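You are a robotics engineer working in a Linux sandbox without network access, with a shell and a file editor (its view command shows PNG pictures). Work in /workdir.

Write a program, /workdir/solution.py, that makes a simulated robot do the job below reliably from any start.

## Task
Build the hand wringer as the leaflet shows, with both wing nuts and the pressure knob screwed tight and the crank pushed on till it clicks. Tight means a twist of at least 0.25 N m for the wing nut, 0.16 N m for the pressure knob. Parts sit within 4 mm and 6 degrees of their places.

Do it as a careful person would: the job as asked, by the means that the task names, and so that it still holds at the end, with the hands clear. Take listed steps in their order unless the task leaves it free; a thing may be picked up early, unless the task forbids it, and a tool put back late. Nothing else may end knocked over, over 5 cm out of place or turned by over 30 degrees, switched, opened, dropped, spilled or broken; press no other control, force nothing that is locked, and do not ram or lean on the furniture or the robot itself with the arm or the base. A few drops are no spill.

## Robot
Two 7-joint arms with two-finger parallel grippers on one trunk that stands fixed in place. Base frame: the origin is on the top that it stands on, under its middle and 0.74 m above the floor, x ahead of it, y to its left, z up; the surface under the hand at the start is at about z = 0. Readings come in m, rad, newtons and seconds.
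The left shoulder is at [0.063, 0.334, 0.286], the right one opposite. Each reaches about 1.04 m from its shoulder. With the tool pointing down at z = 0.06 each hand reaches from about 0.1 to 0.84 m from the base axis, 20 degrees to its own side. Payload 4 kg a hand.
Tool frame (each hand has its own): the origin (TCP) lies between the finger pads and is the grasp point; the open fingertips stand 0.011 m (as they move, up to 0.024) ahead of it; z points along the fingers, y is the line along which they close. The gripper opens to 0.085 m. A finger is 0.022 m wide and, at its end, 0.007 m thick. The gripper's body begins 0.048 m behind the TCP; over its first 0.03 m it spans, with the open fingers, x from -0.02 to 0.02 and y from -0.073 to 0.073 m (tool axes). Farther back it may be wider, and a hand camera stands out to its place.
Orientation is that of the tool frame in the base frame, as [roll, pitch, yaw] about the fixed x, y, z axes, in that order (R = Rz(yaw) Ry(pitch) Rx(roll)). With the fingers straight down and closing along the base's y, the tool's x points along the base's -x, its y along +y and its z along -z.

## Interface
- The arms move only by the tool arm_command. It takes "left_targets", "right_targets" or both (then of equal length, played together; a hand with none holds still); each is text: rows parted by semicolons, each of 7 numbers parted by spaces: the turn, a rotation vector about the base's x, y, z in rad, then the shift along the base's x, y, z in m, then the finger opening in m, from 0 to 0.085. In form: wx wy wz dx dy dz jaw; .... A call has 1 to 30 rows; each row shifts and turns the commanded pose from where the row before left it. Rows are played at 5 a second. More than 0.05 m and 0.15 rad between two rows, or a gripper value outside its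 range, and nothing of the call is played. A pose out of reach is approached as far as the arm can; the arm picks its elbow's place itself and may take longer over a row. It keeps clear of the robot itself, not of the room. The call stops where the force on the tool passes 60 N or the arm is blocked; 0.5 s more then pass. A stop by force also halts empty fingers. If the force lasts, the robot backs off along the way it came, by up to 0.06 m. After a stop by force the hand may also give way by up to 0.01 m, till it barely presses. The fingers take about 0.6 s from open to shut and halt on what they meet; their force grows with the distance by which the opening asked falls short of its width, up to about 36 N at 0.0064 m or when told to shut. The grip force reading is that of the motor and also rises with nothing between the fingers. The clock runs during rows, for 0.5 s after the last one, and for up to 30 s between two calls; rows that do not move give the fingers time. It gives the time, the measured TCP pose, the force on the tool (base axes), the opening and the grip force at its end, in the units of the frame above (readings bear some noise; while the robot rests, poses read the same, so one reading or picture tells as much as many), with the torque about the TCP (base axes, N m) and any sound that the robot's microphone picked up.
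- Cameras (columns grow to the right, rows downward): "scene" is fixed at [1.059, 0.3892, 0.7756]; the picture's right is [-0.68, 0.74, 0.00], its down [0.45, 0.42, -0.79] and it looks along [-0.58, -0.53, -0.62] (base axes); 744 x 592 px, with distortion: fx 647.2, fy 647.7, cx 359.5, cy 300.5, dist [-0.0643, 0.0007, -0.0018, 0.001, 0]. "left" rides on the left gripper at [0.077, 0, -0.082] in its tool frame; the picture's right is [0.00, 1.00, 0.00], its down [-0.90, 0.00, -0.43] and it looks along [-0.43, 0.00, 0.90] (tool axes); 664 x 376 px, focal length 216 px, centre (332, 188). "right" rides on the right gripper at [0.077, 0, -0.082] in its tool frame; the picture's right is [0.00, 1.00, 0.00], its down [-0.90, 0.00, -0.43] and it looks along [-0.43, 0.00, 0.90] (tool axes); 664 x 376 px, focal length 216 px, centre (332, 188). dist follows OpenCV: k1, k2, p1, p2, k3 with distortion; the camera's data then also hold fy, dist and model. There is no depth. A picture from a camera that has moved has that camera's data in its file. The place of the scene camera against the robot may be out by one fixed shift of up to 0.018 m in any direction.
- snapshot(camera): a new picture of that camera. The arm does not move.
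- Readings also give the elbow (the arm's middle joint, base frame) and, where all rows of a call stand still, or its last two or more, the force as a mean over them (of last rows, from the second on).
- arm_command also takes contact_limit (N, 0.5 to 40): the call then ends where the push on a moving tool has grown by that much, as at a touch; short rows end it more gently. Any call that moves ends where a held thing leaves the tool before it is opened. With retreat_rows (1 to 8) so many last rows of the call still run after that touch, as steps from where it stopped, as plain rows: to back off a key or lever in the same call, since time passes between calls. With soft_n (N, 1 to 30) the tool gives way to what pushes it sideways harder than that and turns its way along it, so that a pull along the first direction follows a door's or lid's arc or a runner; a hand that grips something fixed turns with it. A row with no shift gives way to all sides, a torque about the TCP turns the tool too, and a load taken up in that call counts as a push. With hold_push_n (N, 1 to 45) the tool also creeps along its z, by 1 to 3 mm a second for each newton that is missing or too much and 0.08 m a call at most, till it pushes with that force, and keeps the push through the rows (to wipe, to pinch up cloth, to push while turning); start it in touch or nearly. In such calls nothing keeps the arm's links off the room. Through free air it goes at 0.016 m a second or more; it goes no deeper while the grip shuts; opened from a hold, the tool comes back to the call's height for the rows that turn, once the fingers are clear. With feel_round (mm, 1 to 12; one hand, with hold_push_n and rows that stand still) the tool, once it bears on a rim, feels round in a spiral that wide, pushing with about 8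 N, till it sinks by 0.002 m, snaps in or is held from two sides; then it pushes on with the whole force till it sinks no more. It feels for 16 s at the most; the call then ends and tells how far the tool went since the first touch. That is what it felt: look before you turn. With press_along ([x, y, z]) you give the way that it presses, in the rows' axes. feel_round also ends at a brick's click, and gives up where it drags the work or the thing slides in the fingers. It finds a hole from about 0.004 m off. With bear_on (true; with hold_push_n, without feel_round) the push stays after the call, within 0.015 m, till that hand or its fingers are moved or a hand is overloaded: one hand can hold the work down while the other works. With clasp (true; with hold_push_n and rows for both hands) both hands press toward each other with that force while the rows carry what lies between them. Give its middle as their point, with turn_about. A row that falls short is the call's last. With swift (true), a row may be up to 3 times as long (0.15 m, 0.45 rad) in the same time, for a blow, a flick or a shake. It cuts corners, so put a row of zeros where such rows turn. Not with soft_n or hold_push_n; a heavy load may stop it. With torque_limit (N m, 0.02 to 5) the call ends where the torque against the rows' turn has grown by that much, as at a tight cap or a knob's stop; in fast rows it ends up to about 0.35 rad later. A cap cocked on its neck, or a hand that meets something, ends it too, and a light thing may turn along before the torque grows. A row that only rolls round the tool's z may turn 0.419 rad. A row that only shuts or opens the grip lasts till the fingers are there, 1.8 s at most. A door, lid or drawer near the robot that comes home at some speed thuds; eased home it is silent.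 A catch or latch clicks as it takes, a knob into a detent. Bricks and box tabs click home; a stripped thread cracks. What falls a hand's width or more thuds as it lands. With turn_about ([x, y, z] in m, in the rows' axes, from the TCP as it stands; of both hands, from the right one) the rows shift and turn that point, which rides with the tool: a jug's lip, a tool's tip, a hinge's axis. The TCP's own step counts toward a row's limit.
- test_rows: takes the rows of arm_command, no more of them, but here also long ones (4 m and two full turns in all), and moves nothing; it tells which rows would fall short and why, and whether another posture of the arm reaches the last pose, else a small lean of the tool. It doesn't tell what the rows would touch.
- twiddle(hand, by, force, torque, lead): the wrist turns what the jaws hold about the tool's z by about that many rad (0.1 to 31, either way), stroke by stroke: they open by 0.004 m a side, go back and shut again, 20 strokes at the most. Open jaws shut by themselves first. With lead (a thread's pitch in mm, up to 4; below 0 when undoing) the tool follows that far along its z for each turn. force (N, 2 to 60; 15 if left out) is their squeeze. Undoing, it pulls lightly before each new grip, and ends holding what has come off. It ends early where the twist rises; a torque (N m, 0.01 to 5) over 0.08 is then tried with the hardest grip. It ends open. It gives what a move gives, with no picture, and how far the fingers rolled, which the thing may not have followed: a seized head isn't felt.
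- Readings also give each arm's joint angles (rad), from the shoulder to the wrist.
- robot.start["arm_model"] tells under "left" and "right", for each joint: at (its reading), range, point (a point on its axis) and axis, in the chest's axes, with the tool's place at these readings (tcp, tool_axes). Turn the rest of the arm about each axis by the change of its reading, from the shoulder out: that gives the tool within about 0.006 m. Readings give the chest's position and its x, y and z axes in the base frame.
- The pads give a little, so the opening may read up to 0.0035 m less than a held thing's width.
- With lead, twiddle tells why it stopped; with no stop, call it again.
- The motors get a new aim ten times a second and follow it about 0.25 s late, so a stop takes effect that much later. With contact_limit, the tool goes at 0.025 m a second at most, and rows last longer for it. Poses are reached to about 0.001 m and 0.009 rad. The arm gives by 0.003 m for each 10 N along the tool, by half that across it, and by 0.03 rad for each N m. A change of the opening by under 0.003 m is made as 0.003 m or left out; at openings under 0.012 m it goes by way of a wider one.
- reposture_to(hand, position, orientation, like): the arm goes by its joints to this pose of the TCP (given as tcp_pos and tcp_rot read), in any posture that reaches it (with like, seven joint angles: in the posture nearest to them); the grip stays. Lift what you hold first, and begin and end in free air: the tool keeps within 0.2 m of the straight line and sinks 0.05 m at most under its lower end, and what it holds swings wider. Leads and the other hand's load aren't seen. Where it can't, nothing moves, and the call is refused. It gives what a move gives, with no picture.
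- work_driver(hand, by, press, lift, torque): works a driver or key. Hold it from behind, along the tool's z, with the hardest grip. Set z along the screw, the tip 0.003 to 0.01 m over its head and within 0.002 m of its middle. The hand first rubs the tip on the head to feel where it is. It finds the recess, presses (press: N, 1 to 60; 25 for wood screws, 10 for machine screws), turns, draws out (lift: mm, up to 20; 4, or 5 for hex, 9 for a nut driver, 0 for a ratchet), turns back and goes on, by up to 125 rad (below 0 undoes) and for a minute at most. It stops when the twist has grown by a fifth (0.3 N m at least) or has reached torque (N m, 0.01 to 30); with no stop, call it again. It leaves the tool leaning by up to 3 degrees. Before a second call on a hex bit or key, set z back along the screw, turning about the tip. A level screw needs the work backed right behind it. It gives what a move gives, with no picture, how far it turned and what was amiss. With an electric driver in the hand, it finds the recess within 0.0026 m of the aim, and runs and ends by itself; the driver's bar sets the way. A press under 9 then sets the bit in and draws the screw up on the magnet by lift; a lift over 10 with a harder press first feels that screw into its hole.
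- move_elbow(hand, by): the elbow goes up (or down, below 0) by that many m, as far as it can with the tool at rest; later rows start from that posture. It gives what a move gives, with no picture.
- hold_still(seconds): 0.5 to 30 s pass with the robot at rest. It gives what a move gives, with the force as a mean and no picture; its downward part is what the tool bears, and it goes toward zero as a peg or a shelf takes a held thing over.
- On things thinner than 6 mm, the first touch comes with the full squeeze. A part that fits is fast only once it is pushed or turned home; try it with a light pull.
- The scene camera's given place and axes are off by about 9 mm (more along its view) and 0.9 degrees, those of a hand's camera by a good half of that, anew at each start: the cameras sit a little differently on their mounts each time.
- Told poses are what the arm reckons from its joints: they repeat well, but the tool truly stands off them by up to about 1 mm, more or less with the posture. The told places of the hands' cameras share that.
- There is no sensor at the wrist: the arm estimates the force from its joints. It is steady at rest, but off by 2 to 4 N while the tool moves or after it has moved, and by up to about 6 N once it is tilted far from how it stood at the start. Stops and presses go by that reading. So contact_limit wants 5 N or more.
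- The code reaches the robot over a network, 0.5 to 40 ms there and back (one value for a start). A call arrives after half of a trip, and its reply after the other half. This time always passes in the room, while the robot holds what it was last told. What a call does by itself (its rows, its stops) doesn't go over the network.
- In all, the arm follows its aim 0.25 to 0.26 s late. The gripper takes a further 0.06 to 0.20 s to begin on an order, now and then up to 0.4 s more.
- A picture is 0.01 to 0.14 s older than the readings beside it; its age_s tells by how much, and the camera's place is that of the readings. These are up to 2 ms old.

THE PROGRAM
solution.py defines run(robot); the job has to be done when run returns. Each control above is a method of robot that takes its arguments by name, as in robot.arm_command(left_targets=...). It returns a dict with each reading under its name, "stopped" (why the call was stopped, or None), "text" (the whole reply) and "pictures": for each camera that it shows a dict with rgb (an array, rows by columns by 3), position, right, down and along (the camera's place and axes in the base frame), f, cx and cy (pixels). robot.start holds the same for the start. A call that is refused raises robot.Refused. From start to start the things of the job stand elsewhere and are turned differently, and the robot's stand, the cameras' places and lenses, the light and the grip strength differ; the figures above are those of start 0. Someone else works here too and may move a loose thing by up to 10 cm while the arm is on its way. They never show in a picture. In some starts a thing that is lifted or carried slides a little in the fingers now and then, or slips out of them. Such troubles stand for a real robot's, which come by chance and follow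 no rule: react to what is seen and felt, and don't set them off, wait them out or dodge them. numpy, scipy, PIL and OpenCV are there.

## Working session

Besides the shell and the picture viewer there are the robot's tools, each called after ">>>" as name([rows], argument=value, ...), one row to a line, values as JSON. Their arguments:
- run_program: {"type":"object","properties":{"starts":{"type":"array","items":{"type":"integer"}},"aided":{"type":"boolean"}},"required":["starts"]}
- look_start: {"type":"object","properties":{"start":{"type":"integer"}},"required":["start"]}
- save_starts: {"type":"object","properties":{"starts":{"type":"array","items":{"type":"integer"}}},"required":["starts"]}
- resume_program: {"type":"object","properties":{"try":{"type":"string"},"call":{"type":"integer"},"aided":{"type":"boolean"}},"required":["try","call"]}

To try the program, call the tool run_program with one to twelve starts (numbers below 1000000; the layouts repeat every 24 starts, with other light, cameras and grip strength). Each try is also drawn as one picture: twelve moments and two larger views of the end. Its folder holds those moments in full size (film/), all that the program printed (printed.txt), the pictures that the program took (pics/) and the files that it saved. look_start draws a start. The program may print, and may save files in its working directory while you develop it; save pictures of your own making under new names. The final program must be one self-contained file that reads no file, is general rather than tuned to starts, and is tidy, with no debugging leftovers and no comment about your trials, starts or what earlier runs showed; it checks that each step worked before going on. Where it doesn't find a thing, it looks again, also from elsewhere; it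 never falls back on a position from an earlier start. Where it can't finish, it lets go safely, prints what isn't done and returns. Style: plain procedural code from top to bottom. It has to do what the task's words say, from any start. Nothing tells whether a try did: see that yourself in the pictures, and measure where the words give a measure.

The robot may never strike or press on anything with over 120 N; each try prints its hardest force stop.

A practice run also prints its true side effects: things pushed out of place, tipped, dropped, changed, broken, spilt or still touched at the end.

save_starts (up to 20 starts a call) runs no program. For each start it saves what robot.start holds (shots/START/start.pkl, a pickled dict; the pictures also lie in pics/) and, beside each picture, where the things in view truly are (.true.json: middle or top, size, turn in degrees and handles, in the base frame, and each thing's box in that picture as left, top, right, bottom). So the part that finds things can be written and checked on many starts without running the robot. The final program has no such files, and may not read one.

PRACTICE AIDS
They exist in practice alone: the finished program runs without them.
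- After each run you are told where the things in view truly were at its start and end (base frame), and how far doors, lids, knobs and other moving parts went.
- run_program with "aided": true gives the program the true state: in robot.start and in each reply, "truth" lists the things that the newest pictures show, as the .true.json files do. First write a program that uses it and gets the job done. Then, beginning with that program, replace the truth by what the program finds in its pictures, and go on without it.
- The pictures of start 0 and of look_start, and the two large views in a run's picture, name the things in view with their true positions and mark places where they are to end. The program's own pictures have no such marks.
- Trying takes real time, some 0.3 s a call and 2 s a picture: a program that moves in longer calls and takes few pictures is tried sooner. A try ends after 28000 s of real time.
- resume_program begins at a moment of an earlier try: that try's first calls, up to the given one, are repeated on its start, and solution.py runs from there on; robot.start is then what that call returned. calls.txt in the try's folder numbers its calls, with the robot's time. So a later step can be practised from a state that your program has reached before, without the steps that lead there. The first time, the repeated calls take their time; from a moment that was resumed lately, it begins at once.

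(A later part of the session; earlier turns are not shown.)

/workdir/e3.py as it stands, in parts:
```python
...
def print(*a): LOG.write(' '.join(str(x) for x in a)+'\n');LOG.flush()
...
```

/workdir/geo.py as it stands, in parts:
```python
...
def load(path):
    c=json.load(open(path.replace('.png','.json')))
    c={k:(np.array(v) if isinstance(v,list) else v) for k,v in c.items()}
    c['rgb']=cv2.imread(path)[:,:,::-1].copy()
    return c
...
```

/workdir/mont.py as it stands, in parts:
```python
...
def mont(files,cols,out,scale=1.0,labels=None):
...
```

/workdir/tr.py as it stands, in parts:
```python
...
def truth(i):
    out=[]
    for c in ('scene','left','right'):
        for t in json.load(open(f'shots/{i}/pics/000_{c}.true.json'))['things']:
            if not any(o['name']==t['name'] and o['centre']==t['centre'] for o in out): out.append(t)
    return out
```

```bash
cd /workdir && ls && cat src/a_head.py
```

```text
c0.py
e1.py
e2.py
e3.py
f1.pkl
f1.py
f2.pkl
f2.py
f3.pkl
f3.py
f4.pkl
f4.py
f5.py
fit0.py
geo.py
lib0.py
m_frame.py
m_parts.py
mont.py
old_head.py
pics
runs
shots
solution.py
src
start0
tr.py
v
zoom.py
"""Builds the hand wringer in the order of its leaflet.

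Every part has a model made of convex pieces. The hand cameras are calibrated on the wringer's frame, parts are
found by matching their models to the pictures, and grips are chosen by checking reach and room with the same models.
Lengths are in metres, but in the tables of shapes, which are in millimetres. Poses are 4 x 4 matrices.
The wringer's own axes: x to the front (feed board), y along the rollers to the crank, z up.
"""
import functools
import itertools

import cv2
import numpy as np
from scipy.spatial import ConvexHull
from scipy.spatial.transform import Rotation

MM = 0.001
X, Y, Z = np.eye(3)
HANDS = ("right", "left")
STATE = {}


# ---------------------------------------------------------------- poses

def unit(v):
    return np.asarray(v, float) / np.linalg.norm(v, axis=-1, keepdims=True)


def pose(place=(0, 0, 0), axes=np.eye(3)):
    T = np.eye(4)
    T[:3, :3], T[:3, 3] = axes, place
    return T


def shift(x=0.0, y=0.0, z=0.0):
    return pose((x, y, z))


def nudge(v):
    """The pose made of a shift v[:3] and a rotation vector v[3:]."""
    return pose(v[:3], cv2.Rodrigues(np.array(v[3:], float))[0])


def turn(axis, degrees):
    return nudge([0, 0, 0, *np.radians(degrees) * unit(axis)])


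def turn_onto(a, b):
    """The shortest turn that brings direction a onto direction b."""
    return pose(axes=Rotation.align_vectors([b], [a])[0].as_matrix())


def about(point, motion):
    """A motion carried out about a point instead of the origin."""
    return pose(point) @ motion @ pose(-np.asarray(point))


def inv(T):
    return pose(-T[:3, :3].T @ T[:3, 3], T[:3, :3].T)


def apply(T, points):
    return np.asarray(points) @ T[:3, :3].T + T[:3, 3]


def rotvec(T):
    return Rotation.from_matrix(T[:3, :3]).as_rotvec()


def distance(A, B):
    return np.linalg.norm(A[:3, 3] - B[:3, 3])


def angle(A, B):
    return np.degrees(np.arccos(np.clip((np.sum(A[:3, :3] * B[:3, :3]) - 1) / 2, -1, 1)))


def between(u, v):
    return np.degrees(np.arccos(np.clip(np.dot(u, v), -1, 1)))


def blend(A, B, share):
    return nudge(share * np.r_[B[:3, 3] - A[:3, 3], 0, 0, 0]) @ about(
        A[:3, 3], nudge(share * np.r_[0, 0, 0, rotvec(B @ inv(A))])) @ A


DOWN = turn(Y, 180)


# ---------------------------------------------------------------- shapes

def box(x0, x1, y0, y1, z0, z1):
    return np.array(list(itertools.product((x0, x1), (y0, y1), (z0, z1))), float)


def prism(outline, y0, y1):
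    """An outline in x and z, drawn out along y."""
    return np.array([(x, y, z) for x, z in outline for y in (y0, y1)], float)


def lathe(profile, x=0.0, y=0.0, sides=20):
    """A profile of (radius, z), turned about an upright axis through x, y."""
    a = np.arange(sides) * 2 * np.pi / sides
    return np.array([(x + r * c, y + r * s, z) for r, z in profile for c, s in zip(np.cos(a), np.sin(a))])


def along_y(points):
    return points[:, [0, 2, 1]]


def make_shape(pieces, holes=(), spacing=2.0):
    """Faces and edge samples of (colour, points) pieces; holes are the (middle, normal, radius) of rims on them."""
    planes, corners, rows = [], [], []
    for number, (_, points) in enumerate(pieces):
        hull = ConvexHull(points)
        planes.append(hull.equations[np.unique(hull.equations.round(4), axis=0, return_index=True)[1]])
        corners.append(points[hull.vertices] * MM)
        for face, neighbours in enumerate(hull.neighbors):
            for k, other in enumerate(neighbours):
                n1, n2 = hull.equations[face, :3], hull.equations[other, :3]
                if other > face and n1 @ n2 < 0.99995:
                    a, b = points[np.delete(hull.simplices[face], k)]
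                    length = np.linalg.norm(b - a)
                    count = max(1, round(length / spacing))
                    rows += [(*a + (b - a) * (i + 0.5) / count, *(b - a) / length, *n1, *n2, length / count, number)
                             for i in range(count)]
    rows = np.array(rows)
    seam = np.zeros(len(rows), bool)
    for a, b in ((rows[:, 6:9], rows[:, 9:12]), (rows[:, 9:12], rows[:, 6:9])):
        onward = rows[:, :3] + 0.1 * unit(b - a * np.sum(a * b, 1, keepdims=True)) - 0.02 * a
        for number, faces in enumerate(planes):
            seam |= ((onward @ faces[:, :3].T + faces[:, 3]).max(1) < 0) & (rows[:, 13] != number)
    rows = list(rows[~seam])
    for middle, normal, radius in holes:
        u = unit(np.cross(normal, (0.6, 0.8, 0.1)))
        v = np.cross(normal, u)
        for c, s in ((np.cos(a), np.sin(a)) for a in np.arange(16) * np.pi / 8):
            rows.append((*middle + radius * (c * u + s * v), *c * v - s * u, *normal, *normal, radius * np.pi / 8, -1))
    rows = np.array(rows)
    every = np.vstack(corners)
    return {"at": rows[:, :3] * MM, "tangent": rows[:, 3:6], "n1": rows[:, 6:9], "n2": rows[:, 9:12],
            "length": rows[:, 12] * MM, "sharp": (np.sum(rows[:, 6:9] * rows[:, 9:12], 1) < 0.85) | (rows[:, 13] < 0),
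            "piece": rows[:, 13].astype(int), "planes": [faces * (1, 1, 1, MM) for faces in planes],
            "corners": corners, "colours": [colour for colour, _ in pieces], "points": every,
            "bounds": [(c.min(0), c.max(0)) for c in corners], "middle": (every.min(0) + every.max(0)) / 2,
            "radius": np.linalg.norm(np.ptp(every, axis=0)) / 2,
            "holes": [(np.array(middle) * MM, normal, radius * MM) for middle, normal, radius in holes]}


def frame_shape():
    pillar = np.vstack([box(6.8, 29, 103.1, 121.1, 55.6, 159.5), box(8.8, 27, 105.1, 119.1, 159.5, 164.7)])
    post = [("green", prism([(-44.5, 15), (44.5, 15), (29, 55.6), (-29, 55.6)], 103.1, 121.1)),
            ("green", pillar), ("green", pillar * (-1, 1, 1)),
            ("green", prism([(29, 51.5), (75.7, 73.8), (75.7, 80.7), (29, 80.7)], 103.1, 121.1)),
            ("steel", lathe([(4, 80.7), (4, 92.4), (2.5, 95.8)], 56, 112, 12))]
    pieces = [("brown", box(-59.5, 84.5, -137.2, 137.2, 0, 15.1))]
    for side in (1, -1):
        pieces += [(colour, points * (1, side, 1)) for colour, points in post]
        pieces += [("steel", lathe([(4, 164.7), (4, 191.5), (3, 193.7)], -19 * side, 112 * side, 12)),
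                   ("brown", box(30.3 * side, 34.6 * side, -70.2, 70.2, 15.1, 19.3))]
    return make_shape(pieces, spacing=3)


def bearing_shape(colour, notch_up):
    cheek = prism([(6.3, 0), (18.5, 0), (18.5, 26), (8.8, 26), (6.3, 21.7)], 9.9, 14.8)
    pieces = [box(-6.3, 6.3, -14.8, 14.8, 0, 14.5)] + [cheek * (x, y, 1) for x in (1, -1) for y in (1, -1)]
    return make_shape([(colour, p if notch_up else p * (1, 1, -1) + (0, 0, 26)) for p in pieces], spacing=1.5)


def roller_shape(colour, with_crank_end):
    pieces = [(colour, lathe([(18, -93), (20, -91), (20, 91), (18, 93)], sides=28)),
              ("steel", lathe([(11, -95.5), (11, 95.5)])),
              ("steel", lathe([(6, -130), (6, 163 if with_crank_end else 130)]))]
    if with_crank_end:
        pieces.append(("steel", lathe([(10, 142), (10, 148)])))
    return make_shape([(c, along_y(p)) for c, p in pieces], spacing=4)


def spring_shape():
    bow = [(y, 15.6 * (1 - (y / 101) ** 2)) for y in np.linspace(-101, 101, 10)]
    pieces = [np.array([(x, y, z + up) for x in (-12, 12) for y, z in bow[i:i + 2] for up in (0, 3.8)])
              for i in range(9)]
    pieces += [box(-5.7, 5.7, 101 * side, 124 * side, 0, 3.8) for side in (1, -1)]
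    return make_shape([("slate", p) for p in pieces], spacing=3)


def pan_shape():
    rim = [(x * (23.8 + 5 * np.cos(a)), y * (94.8 + 5 * np.sin(a)), z) for x in (1, -1) for y in (1, -1)
           for a in np.linspace(0, np.pi / 2, 3) for z in (0, 21.7)]
    return make_shape([("steel", np.array(rim))], spacing=3)


WING = prism([(7.5, 1.5), (9.5, 1.5), (19, 14.3), (18, 21.2), (12, 21.2), (7.1, 11.3)], -2, 2)
SHAPES = {
    "frame": frame_shape(),
    "drip pan": pan_shape(),
    "lower bearing": bearing_shape("black", True),
    "upper bearing": bearing_shape("red", False),
    "lower roller": roller_shape("cream", True),
    "upper roller": roller_shape("blue", False),
    "leaf spring": spring_shape(),
    "top bar": make_shape([("green", box(-28, 28, -128, 128, 0, 12)), ("brass", lathe([(13, 12), (13, 20)]))],
                          [((-19, 112, 12), Z, 5), ((19, -112, 12), Z, 5), ((0, 0, 20), Z, 4.8)], 3),
    "washer": make_shape([("steel", lathe([(11.1, 0), (11.1, 2.5)]))], [((0, 0, 2.5), Z, 4.5)], 1.5),
    "wing nut": make_shape([("brass", lathe([(9, 0), (9, 11.3)])), ("brass", WING), ("brass", WING * (-1, 1, 1))],
                           [((0, 0, 11.3), Z, 4.2), ((0, 0, 0), -Z, 4.2)], 1.5),
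    "pressure knob": make_shape([("steel", lathe([(3, 0), (4, 2), (4, 25.3)], sides=12)),
                                 ("black", lathe([(8, 25.3), (8, 35)])),
                                 ("black", lathe([(17, 35), (17, 48), (14, 50)]))], spacing=1.5),
    "feed board": make_shape([("wood", box(-22, 22, -128, 128, 0, 10.7))],
                             [((0, 112, 10.7), Z, 5), ((0, -112, 10.7), Z, 5)], 3),
    "crank": make_shape([("green", along_y(lathe([(12.5, 0), (12.5, 19), (10.5, 21)]))),
                         ("green", box(-6.3, 6.3, 0.6, 6.8, -61.5, -10)),
                         ("wood", along_y(lathe([(6, 6.8), (9.5, 31), (9.2, 62), (5.5, 68)], 0, -55)))],
                        [((0, 0, 0), -Y, 7.5)], 1.5),
    "rack": make_shape([("wood", box(-29, 29, -89.3, 89.3, 0, 6.3)), ("wood", lathe([(11, 6.3), (11, 34.4)], 0, 58.1)),
                        ("wood", box(-21.4, 21.4, -65.9, -58.7, 6.3, 15.7)),
                        ("wood", box(-21.4, 21.4, -11.6, -4.4, 6.3, 15.7))], [((0, 58.1, 34.4), Z, 4.9)]),
}


def fingertip(opening):
    """How far the fingertips stand ahead of the TCP: they swing forward as they close."""
    return np.sqrt(0.0575 ** 2 - (opening / 2 - 0.0055) ** 2) - 0.033


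@functools.cache
def hand_shape(opening_mm):
    """The hand in its tool frame; the first four pieces are the fingers."""
    half, tip = opening_mm / 2, fingertip(opening_mm * MM) / MM
    pad = box(-11, 11, half, half + 7, tip - 37.5, tip)
    back = box(-11, 11, half + 3, half + 13, tip - 39, tip - 6)
    elbow = -68 - 0.25 * opening_mm
    outer = np.vstack([box(-13.5, 13.5, half + 1, half + 22, tip - 45, tip - 38),
                       box(-13.5, 13.5, half + 20, half + 32, tip - 56, tip - 46),
                       box(-13.5, 13.5, 52, 64 + opening_mm / 12, elbow - 10, elbow + 3)])
    inner = np.vstack([box(-19.5, 19.5, half + 1, half + 13, tip - 52, tip - 41), box(-19.5, 19.5, 6, 20, -92, -82)])
    pieces = [p * (1, side, 1) for p in (pad, back, outer, inner) for side in (1, -1)]
    pieces += [np.vstack([box(-15, 15, -20, 20, -50, -47), box(-19, 19, -42, 42, -90, -70)]),
               lathe([(34, -88), (38, -100), (38, -160)], sides=10), box(-56, -30, -20, 20, -128, -75),
               prism([(62, -86), (84, -76), (98, -105), (40, -130), (36, -115)], -22, 22),
               lathe([(47, -160), (47, -330)], sides=10), box(40, 88, -46, 46, -208, -158)]
    return make_shape([("hand", p) for p in pieces], spacing=5)


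def hand_model(opening):
    return hand_shape(round(min(max(opening, 0), 0.085) / MM))


def depth_in(shape, points, reach):
    """The least distance of the points from the shape (below zero inside it), or reach if they are all farther."""
    least = reach
    for faces, (low, high) in zip(shape["planes"], shape["bounds"]):
        near = points[np.all((points > low - least.clip(0)) & (points < high + least.clip(0)), 1)]
        if len(near):
            least = min(least, (near @ faces[:, :3].T + faces[:, 3]).max(1).min())
    return least


def clearance(a, A, b, B, reach=0.02):
    """The room between two shapes at the poses A and B, up to reach."""
    reach = np.float64(reach)
    if np.linalg.norm(apply(A, a["middle"]) - apply(B, b["middle"])) > a["radius"] + b["radius"] + reach:
        return reach
    a_in_b = inv(B) @ A
    return depth_in(a, apply(inv(a_in_b), b["at"]), depth_in(b, apply(a_in_b, a["at"]), reach))


def hidden(shape, points, eye):
    """Which of the points the shape hides from the eye, all in the shape's frame."""
    out = np.zeros(len(points), bool)
    for faces in shape["planes"]:
        start = points @ faces[:, :3].T + faces[:, 3] + 0.05 * MM
        rate = faces[:, :3] @ eye + faces[:, 3] + 0.05 * MM - start
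        crossing = -start / np.where(np.abs(rate) < 1e-12, 1e-12, rate)
        out |= np.where(rate < 0, crossing, 0).max(1).clip(0) < np.where(rate >= 0, crossing, 1).min(1).clip(None, 1)
    return out


def lowest(shape, T):
    return apply(T, shape["points"])[:, 2].min()
```

```bash
cd /workdir && cat fit0.py && cat lib0.py && cat geo.py mont.py zoom.py tr.py
```

```text
exec(open('old_head.py').read())
import pickle
from scipy.spatial import cKDTree
np.set_printoptions(precision=4,suppress=True,linewidth=200)
def ld(path):
    c=pickle.load(open(path,'rb'))
    A=np.array([c['right'],c['down'],c['along']]).T
    u,_,vt=np.linalg.svd(A)
    c['told']=pose(c['position'],u@vt);c['img']=c['rgb'].astype(np.float32)
    if c.get('tcp') is not None:c['tool']=pose(*c['tcp'])
    return c
def R(k): return ld('runs/004_start0/R%02d.pkl'%k)
def project(C,P,f=215.6):
    q=apply(inv(C),P);return q[:,:2]/q[:,2:]*f+(331.5,187.5),q[:,2]
def seen(shape,T,C,f=215.6,mask=None):
    eye=apply(inv(T),C[:3,3]);d=eye-shape['at']
    a,b=np.sum(d*shape['n1'],1)>0,np.sum(d*shape['n2'],1)>0
    i=np.flatnonzero((a!=b)|(a&b&shape['sharp']))
    uv,z=project(C,apply(T,shape['at'][i]),f)
    ok=(z>0.02)&(uv[:,0]>4)&(uv[:,0]<659)&(uv[:,1]>4)&(uv[:,1]<371)
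    i=i[ok];uv=uv[ok]
    if mask is not None:
        ok=mask[uv[:,1].astype(int),uv[:,0].astype(int)]==0;i=i[ok]
    i=i[~hidden(shape,shape['at'][i],eye)]
    return i
def lines(shape,i,T,C,f=215.6):
    uv,z=project(C,apply(T,shape['at'][i]),f);u2,_=project(C,apply(T,shape['at'][i]+1e-4*shape['tangent'][i]),f)
    t=u2-uv;l=np.linalg.norm(t,axis=1);t/=l[:,None]
    return uv,t,np.stack([-t[:,1],t[:,0]],1),l*1e4*shape['length'][i]
def search(img,uv,t,n,rad):
    s=np.arange(-rad-1,rad+1.01,0.5)
    prof=0
    for k in(-1,0,1):
        p=(uv+k*t)[:,None]+s[None,:,None]*n[:,None]
        prof=prof+cv2.remap(img,p[...,0].astype(np.float32),p[...,1].astype(np.float32),cv2.INTER_CUBIC,borderMode=cv2.BORDER_REPLICATE)/3
    g=np.linalg.norm(prof[:,2:]-prof[:,:-2],axis=2);s=s[1:-1]
    pk=(g[:,1:-1]>=g[:,2:])&(g[:,1:-1]>g[:,:-2])
    sc=np.where(pk,np.minimum(g[:,1:-1],40)*np.exp(-0.5*(s[1:-1]/(rad*0.6))**2),0)
    j=sc.argmax(1)+1;r=np.arange(len(j))
    a,b,c=g[r,j-1],g[r,j],g[r,j+1]
    off=s[j]+0.25*(a-c)/np.minimum(a-2*b+c,-1e-6)
    return off,np.where(sc.max(1)>0,b,0)
FM=np.zeros((376,664),np.uint8)
for p in([(225,226),(262,226),(262,270),(228,376),(20,376),(90,300),(170,275)],[(438,226),(405,226),(405,270),(440,376),(644,376),(574,300),(494,275)]): cv2.fillPoly(FM,[np.array(p)],1)
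def draw(c,items,C,s=3,roi=None,gain=1.4,f=215.6):
    im=(255*(c['rgb'][:,:,::-1]/255.)**(1/gain)).astype(np.uint8)
    im=cv2.resize(im,None,fx=s,fy=s,interpolation=cv2.INTER_CUBIC);U=[]
    for shape,T in items:
        i=seen(shape,T,C,f)
        if not len(i):continue
        uv,t,n,l=lines(shape,i,T,C,f);U.append(uv)
        for p,tt,ll in zip(uv,t,l):
            a,b=((p+k*tt*ll*0.25+0.5)*s-0.5 for k in(-1,1))
            cv2.line(im,tuple((a*16).astype(int)),tuple((b*16).astype(int)),(255,0,255),1,cv2.LINE_AA,4)
    if roi=='auto':
        U=np.vstack(U);lo=np.maximum(U.min(0)-8,0).astype(int);hi=(U.max(0)+8).astype(int);roi=(*lo,*(hi-lo))
    if roi: im=im[roi[1]*s:(roi[1]+roi[3])*s,roi[0]*s:(roi[0]+roi[2])*s]
    return im
def geofit(build,g,free,views,T0,dof,cam,camfree,rads=(6,4,2,2,1.5),mask=FM,verbose=True):
    """g: dict of sizes; T0: list of poses of instances; views: list of (picture, instance)"""
    g=dict(g);T0=list(T0);cam=np.array(cam,float)
    def un(x):
        gg=dict(g);gg.update({k:g[k]+v for k,v in zip(free,x)});x=x[len(free):];Ts=[]
        for T in T0:
            v=np.zeros(6);v[dof]=x[:len(dof)]*np.array([MM]*3+[0.01]*3)[dof];x=x[len(dof):]
            Ts.append(pose(T[:3,3])@nudge(v)@pose(axes=T[:3,:3]))
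        cc=cam.copy()
        cc[camfree]+=x*np.array([MM]*3+[0.01]*3+[1])[camfree]
        return gg,Ts,cc
    for rad in rads:
        sh=build(g);obs=[]
        for c,k in views:
            C=c['told']@nudge(cam[:6]);i=seen(sh,T0[k],C,cam[6],mask)
            if len(i)<5: continue
            uv,t,n,l=lines(sh,i,T0[k],C,cam[6]);off,st=search(c['img'],uv,t,n,rad)
            w=np.sqrt(np.minimum(l,3)/3*np.clip((st-5)/20,0,1));ok=w>0
            obs.append((c,k,i[ok],(uv+off[:,None]*n)[ok],n[ok],w[ok]))
        key=np.c_[sh['at']/MM,sh['n1']*4+sh['n2']*4,np.abs(sh['tangent'])*4,sh['piece']*10]
        cache={}
        def pts(gg):
            kk=tuple(gg[k] for k in free)
            if kk not in cache:
                s2=build(gg);k2=np.c_[s2['at']/MM,s2['n1']*4+s2['n2']*4,np.abs(s2['tangent'])*4,s2['piece']*10]
                dd,j=cKDTree(k2).query(key);d=s2['at'][j]-sh['at'];tt=s2['tangent'][j]
                d-=tt*np.sum(d*tt,1,keepdims=True);d[(dd>2.5)|(np.linalg.norm(d,axis=1)>0.6*MM)]=0
                cache[kk]=sh['at']+d
            return cache[kk]
        def res(x):
            gg,Ts,cc=un(x);P=pts(gg)
            return np.concatenate([np.sum((project(c['told']@nudge(cc[:6]),apply(Ts[k],P[i]),cc[6])[0]-q)*n,1) for c,k,i,q,n,w in obs])
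        W=np.concatenate([o[5] for o in obs]);N=len(free)+len(dof)*len(T0)+len(camfree)
        r0=res(np.zeros(N));J=np.array([(res(np.eye(N)[j]*0.1)-r0)/0.1 for j in range(N)]).T
        x=np.zeros(N)
        for it in range(8):
            r=r0+J@x;w=W**2/(1+(r/(rad*0.3))**2)**2
            x=-np.linalg.solve(J.T@(J*w[:,None])+np.eye(N)*0.3,J.T@(w*r0))
        g,T0,cam=un(x)
    if verbose:
        print('median px',np.median(np.abs(r)),len(r),{k:round(float(g[k]),2) for k in free});print('cam',cam)
        for T in T0:print(T[:3,3],np.degrees(rotvec(T)))
    return g,T0,cam
def perview(sh,T,c,cam,rads=(3,2,1.5),sig=(1,1,1,.25,.25,.25),mask=FM):
    """adjusts the picture's told pose (turning about the TCP) to the shapes"""
    C=c['told']@nudge(cam[:6]);piv=pose(c['tool'][:3,3]);x=np.zeros(6);sc=np.array([MM]*3+[.01]*3);sig=np.array(sig)
    items=sh if isinstance(sh,list) else [(sh,T)]
    mv=lambda x:piv@nudge(x*sc)@inv(piv)
    for rad in rads:
        P=[];Q=[];Nn=[];W=[]
        for s,TT in items:
            i=seen(s,TT,mv(x)@C,cam[6],mask)
            if len(i)<3:continue
            uv,t,n,l=lines(s,i,TT,mv(x)@C,cam[6]);off,st=search(c['img'],uv,t,n,rad)
            P.append(apply(TT,s['at'][i]));Q.append(uv+off[:,None]*n);Nn.append(n);W.append(np.sqrt(np.minimum(l,3)/3*np.clip((st-5)/20,0,1)))
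        if not P:return x,0
        P,Q,Nn,W=map(np.concatenate,(P,Q,Nn,W))
        f=lambda x:np.r_[W*np.sum((project(mv(x)@C,P,cam[6])[0]-Q)*Nn,1),x/sig*0.3]
        o=least_squares(f,x,loss='cauchy',f_scale=rad*0.25);x=o.x
    c['told']=mv(x)@c['told']
    return x,np.median(np.abs(o.fun))
import numpy as np, time
from scipy.spatial.transform import Rotation as Rot
np.set_printoptions(precision=4,suppress=True,linewidth=200)
DOWN=np.diag([-1.,1.,-1.])
S={}
def Rz(a): return Rot.from_rotvec([0,0,a]).as_matrix()
def Ry(a): return Rot.from_rotvec([0,a,0]).as_matrix()
def Rx(a): return Rot.from_rotvec([a,0,0]).as_matrix()
def init(robot):
    S['robot']=robot;S['last']=robot.start
    S['jaw']={h:min(0.085,robot.start[h+'_grip_width']) for h in('left','right')}
def pose(h):
    r=S['last'];return np.array(r[h+'_tcp_pos']),Rot.from_euler('xyz',r[h+'_tcp_rot']).as_matrix()
def call(name,**k):
    r=getattr(S['robot'],name)(**k)
    if 'left_tcp_pos' in r: S['last']=r
    return r
def send(h,rows,**k):
    for i in range(0,len(rows),30):
        r=call('arm_command',**{h+'_targets':';'.join(' '.join('%.5f'%x for x in w) for w in rows[i:i+30])},**k)
        if r['stopped']: print('STOP',r['stopped']);break
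    return r
def goto(h,p,R=None,jaw=None,step=0.04,turn=0.14,**k):
    p0,R0=pose(h)
    if R is None:R=R0
    if jaw is not None:S['jaw'][h]=jaw
    w=Rot.from_matrix(R@R0.T).as_rotvec();d=np.array(p)-p0
    n=int(max(1,np.ceil(np.linalg.norm(d)/step),np.ceil(np.linalg.norm(w)/turn)))
    r=send(h,[[*w/n,*d/n,S['jaw'][h]]]*n,**k)
    p1,R1=pose(h)
    print('goto',h,np.array(p),'err',(p1-p)*1000,'%.3f'%Rot.from_matrix(R1@R.T).magnitude(),'q',np.array(r[h+'_joint angles']),'F',r[h+'_wrist_force'],'t',r['clock'])
    return r
CAM=np.array([0.077,0,-0.082])
def camto(h,c,R,**k): return goto(h,np.array(c)-R@CAM,R,**k)
def snap(h,tag):
    import pickle
    r=call('snapshot',camera=h);c=dict(r['pictures'][h]);c['tcp']=pose(h) if h!='scene' else None
    pickle.dump(c,open(tag+'.pkl','wb'));return c
def view(h,target,psi,dist,elev,tag,off=15):
    """camera looks at the target from the elevation given; target stands off degrees over the picture's middle"""
    tilt=np.radians(90-elev+off)-np.arctan2(0.43,0.9)
    R=Rz(psi)@Ry(-tilt)@DOWN
    e=np.radians(elev)
    c=np.array(target)+dist*(Rz(psi)@np.array([-np.cos(e),0,np.sin(e)]))
    p0,R0=pose(h)
    p=c-R@CAM
    return p,R
def via(h,p,R,zs):
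    p0,R0=pose(h)
    if p0[2]<zs-0.01: goto(h,[p0[0],p0[1],zs])
    goto(h,[p[0],p[1],max(zs,p[2])],R)
    if p[2]<zs: goto(h,p,R)
import numpy as np,cv2,json,pickle
def load(path):
    c=json.load(open(path.replace('.png','.json')))
    c={k:(np.array(v) if isinstance(v,list) else v) for k,v in c.items()}
    c['rgb']=cv2.imread(path)[:,:,::-1].copy()
    return c
def ray(c,u,v):
    x=(u-c['cx'])/c['f'];y=(v-c['cy'])/c.get('fy',c['f'])
    if 'dist' in c:
        x,y=cv2.undistortPoints(np.array([[[x,y]]],float),np.eye(3),np.array(c['dist'],float))[0,0]
    d=x*c['right']+y*c['down']+c['along']
    return d/np.linalg.norm(d)
def onz(c,u,v,z=0):
    d=ray(c,u,v);return c['position']+d*(z-c['position'][2])/d[2]
def tri(obs):
    A=np.zeros((3,3));b=np.zeros(3)
    for c,u,v in obs:
        d=ray(c,u,v);M=np.eye(3)-np.outer(d,d);A+=M;b+=M@c['position']
    return np.linalg.solve(A,b)
def proj(c,P):
    P=np.asarray(P,float)-c['position']
    z=P@c['along'];x=P@c['right']/z;y=P@c['down']/z
    if 'dist' in c:
        k1,k2,p1,p2,k3=c['dist'];r=x*x+y*y;g=1+k1*r+k2*r*r+k3*r**3
        x,y=x*g+2*p1*x*y+p2*(r+2*x*x),y*g+p1*(r+2*y*y)+2*p2*x*y
    return np.stack([c['cx']+c['f']*x,c['cy']+c.get('fy',c['f'])*y],-1)
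def pk(path):
    return pickle.load(open(path,'rb'))
def bgr(c): return c['rgb'][:,:,::-1].copy()
import cv2,numpy as np,sys
def mont(files,cols,out,scale=1.0,labels=None):
    ims=[cv2.imread(f) if isinstance(f,str) else f for f in files]
    ims=[cv2.resize(i,None,fx=scale,fy=scale,interpolation=cv2.INTER_AREA if scale<1 else cv2.INTER_CUBIC) for i in ims]
    h=max(i.shape[0] for i in ims);w=max(i.shape[1] for i in ims)
    rows=(len(ims)+cols-1)//cols
    M=np.zeros((rows*h,cols*w,3),np.uint8)
    for k,i in enumerate(ims):
        if labels: cv2.putText(i,str(labels[k]),(5,20),0,0.6,(0,255,255),2)
        M[k//cols*h:k//cols*h+i.shape[0],k%cols*w:k%cols*w+i.shape[1]]=i
    cv2.imwrite(out,M)
from geo import *
from mont import *
def crop(c,x0,y0,w,h,s,gain=1.0,grid=20):
    im=bgr(c)[y0:y0+h,x0:x0+w]
    im=(255*(im/255.)**(1/gain)).astype(np.uint8)
    im=cv2.resize(im,None,fx=s,fy=s,interpolation=cv2.INTER_CUBIC)
    if grid:
        for x in range(-(-x0//grid)*grid,x0+w,grid):
            X=int((x-x0+.5)*s);cv2.line(im,(X,0),(X,6),(255,255,0),1);cv2.putText(im,str(x),(X-12,18),0,0.4,(255,255,0),1)
        for y in range(-(-y0//grid)*grid,y0+h,grid):
            Y=int((y-y0+.5)*s);cv2.line(im,(0,Y),(6,Y),(255,255,0),1);cv2.putText(im,str(y),(8,Y+4),0,0.4,(255,255,0),1)
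    return im
def R(k): return pk('runs/004_start0/R%02d.pkl'%k)
import json,glob,pickle
def truth(i):
    out=[]
    for c in ('scene','left','right'):
        for t in json.load(open(f'shots/{i}/pics/000_{c}.true.json'))['things']:
            if not any(o['name']==t['name'] and o['centre']==t['centre'] for o in out): out.append(t)
    return out
```

View /workdir/start0/pics/000_scene.png

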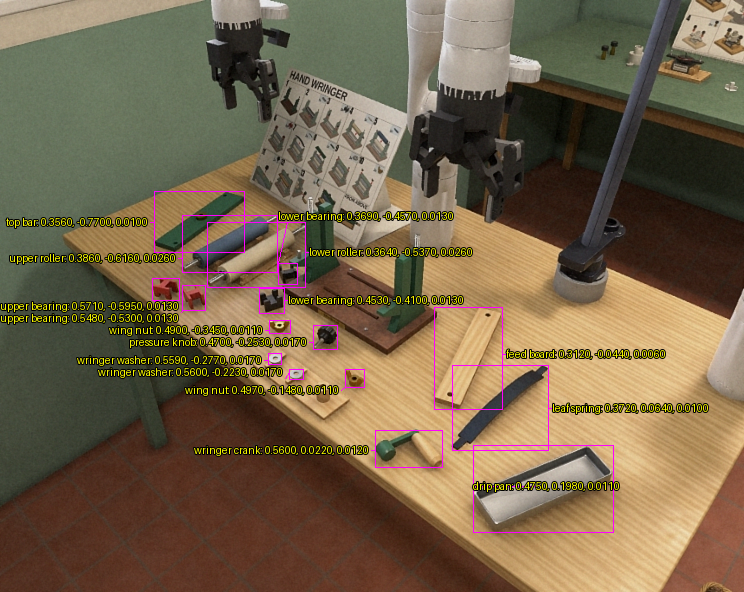

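```bash
cd /workdir && python3 -c "
from tr import *
for t in truth(0): print(t)
s=pickle.load(open('shots/0/start.pkl','rb'))
print(s.keys())
import pprint
pprint.pprint(s['arm_model'],width=200)
"
```

```text
{'name': 'drip pan', 'centre': [0.475, 0.198, 0.011], 'size': [0.2, 0.058, 0.022], 'yaw': 157.0, 'tilt': 0, 'foot_top_z': [0.0, 0.022], 'box': [473, 445, 613, 532]}
{'name': 'lower bearing', 'centre': [0.453, -0.41, 0.013], 'size': [0.03, 0.037, 0.026], 'yaw': 70.0, 'tilt': 0, 'foot_top_z': [0.0, 0.026], 'box': [259, 288, 284, 313]}
{'name': 'upper bearing', 'centre': [0.571, -0.595, 0.013], 'size': [0.03, 0.037, 0.026], 'yaw': 24.0, 'tilt': 0, 'foot_top_z': [0.0, 0.026], 'box': [152, 278, 179, 300]}
{'name': 'lower bearing', 'centre': [0.369, -0.457, 0.013], 'size': [0.03, 0.037, 0.026], 'yaw': -27.0, 'tilt': 0, 'foot_top_z': [0.0, 0.026], 'box': [278, 263, 297, 284]}
{'name': 'upper bearing', 'centre': [0.548, -0.53, 0.013], 'size': [0.03, 0.037, 0.026], 'yaw': 165.0, 'tilt': 0, 'foot_top_z': [0.0, 0.026], 'box': [182, 285, 205, 310]}
{'name': 'lower roller', 'centre': [0.364, -0.537, 0.026], 'size': [0.04, 0.04, 0.294], 'yaw': 93.0, 'tilt': 90, 'foot_top_z': [0.005, 0.047], 'box': [207, 222, 305, 287]}
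{'name': 'upper roller', 'centre': [0.386, -0.616, 0.026], 'size': [0.04, 0.04, 0.26], 'yaw': 93.0, 'tilt': 90, 'foot_top_z': [0.005, 0.047], 'box': [182, 215, 277, 272]}
{'name': 'leaf spring', 'centre': [0.372, 0.064, 0.01], 'size': [0.248, 0.024, 0.019], 'yaw': 178.0, 'tilt': 0, 'foot_top_z': [0.0, 0.019], 'box': [452, 365, 548, 450]}
{'name': 'top bar', 'centre': [0.356, -0.77, 0.01], 'size': [0.256, 0.056, 0.02], 'yaw': 15.0, 'tilt': 0, 'foot_top_z': [0.0, 0.02], 'box': [154, 191, 244, 252]}
{'name': 'wringer washer', 'centre': [0.559, -0.277, 0.017], 'size': [0.022, 0.022, 0.002], 'yaw': 89.0, 'tilt': 0, 'foot_top_z': [0.016, 0.019], 'box': [268, 353, 281, 364]}
{'name': 'wringer washer', 'centre': [0.56, -0.223, 0.017], 'size': [0.022, 0.022, 0.002], 'yaw': 89.0, 'tilt': 0, 'foot_top_z': [0.016, 0.019], 'box': [289, 369, 303, 379]}
{'name': 'feed board', 'centre': [0.312, -0.044, 0.006], 'size': [0.256, 0.044, 0.011], 'yaw': -162.0, 'tilt': 0, 'foot_top_z': [0.0, 0.011], 'box': [434, 307, 502, 409]}
{'name': 'wing nut', 'centre': [0.497, -0.148, 0.011], 'size': [0.038, 0.018, 0.021], 'yaw': 93.0, 'tilt': 0, 'foot_top_z': [0.0, 0.021], 'box': [345, 369, 364, 387]}
{'name': 'wing nut', 'centre': [0.49, -0.345, 0.011], 'size': [0.038, 0.018, 0.021], 'yaw': 140.0, 'tilt': 0, 'foot_top_z': [0.0, 0.021], 'box': [269, 320, 290, 333]}
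{'name': 'pressure knob', 'centre': [0.47, -0.253, 0.017], 'size': [0.034, 0.034, 0.05], 'yaw': 14.0, 'tilt': 90, 'foot_top_z': [0.0, 0.034], 'box': [313, 325, 337, 349]}
{'name': 'wringer crank', 'centre': [0.56, 0.022, 0.012], 'size': [0.077, 0.025, 0.068], 'yaw': 163.0, 'tilt': 90, 'foot_top_z': [-0.002, 0.025], 'box': [375, 430, 442, 467]}
dict_keys(['stopped', 'text', 'clock', 'left_tcp_pos', 'left_tcp_rot', 'left_wrist_force', 'left_ft_torque', 'left_grip_width', 'left_gripper_force', 'left_joint angles', 'left_elbow', 'right_tcp_pos', 'right_tcp_rot', 'right_wrist_force', 'right_ft_torque', 'right_grip_width', 'right_gripper_force', 'right_joint angles', 'right_elbow', 'chest position', 'chest axes', 'pictures', 'arm_model'])
{'left': {'at': [0.6264, 0.51941, -0.12654, 0.90862, 0.06318, 1.71705, 2.41414],
          'axis': [[0.0, 0.0, -1.0], [0.5862, 0.8102, 0.0], [0.4021, -0.2909, 0.8681], [0.6703, 0.7395, -0.0626], [0.7391, -0.6577, 0.1455], [0.6647, 0.7471, -0.0002], [-0.0003, 0.0, -1.0]],
          'point': [[0.06, 0.33, -0.1283], [0.0632, 0.3344, 0.0], [0.1515, 0.2783, 0.1827], [0.2318, 0.2124, 0.3657], [0.3816, 0.0706, 0.3964], [0.4598, 0.0008, 0.4118], [0.4596, 0.0007, 0.2444]],
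          'range': [[-3.05433, 3.05433], [-2.19911, 2.19911], [-3.05433, 3.05433], [0.03491, 2.53073], [-3.05433, 3.05433], [-2.04204, 2.04204], [-3.05433, 3.05433]],
          'slides': [False, False, False, False, False, False, False],
          'tcp': [0.4596, 0.0007, 0.1023],
          'tool_axes': [[-1.0, -0.0003, 0.0003], [-0.0003, 1.0, 0.0], [-0.0003, 0.0, -1.0]]},
 'right': {'at': [0.38746, 0.20717, 0.97808, 1.51355, -0.17209, 1.51093, -2.54958],
           'axis': [[0.0, 0.0, 1.0], [-0.3778, 0.9259, 0.0], [-0.1905, -0.0777, -0.9786], [0.5405, 0.8239, -0.1706], [-0.8291, 0.5561, 0.0587], [0.557, 0.8305, 0.0004], [-0.0012, 0.0004, 1.0]],
           'point': [[0.06, -0.33, -0.1283],
                     [0.062, -0.335, 0.0],
                     [0.1045, -0.3245, 0.2059],
                     [0.148, -0.3029, 0.4107],
                     [0.3243, -0.4136, 0.3974],
                     [0.4122, -0.4723, 0.3912],
                     [0.4125, -0.4722, 0.2237]],
           'range': [[-3.05433, 3.05433], [-2.19911, 2.19911], [-3.05433, 3.05433], [0.03491, 2.53073], [-3.05433, 3.05433], [-2.04204, 2.04204], [-3.05433, 3.05433]],
           'slides': [False, False, False, False, False, False, False],
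           'tcp': [0.4127, -0.4723, 0.0817],
           'tool_axes': [[-1.0, -0.0012, -0.0012], [-0.0012, 1.0, -0.0004], [0.0012, -0.0004, -1.0]]}}
```

```bash
cd /workdir && ls v | head -80; python3 -c "
from mont import *
import cv2
ims=[cv2.imread(f'shots/{i}/pics/000_scene.png') for i in (5,6,8,15,17,20)]
mont(ims,3,'v/lay.png',0.85,[5,6,8,15,17,20])
"
```

```text
a.png
b.png
m0.png
m1.png
m2.png
m3.png
```

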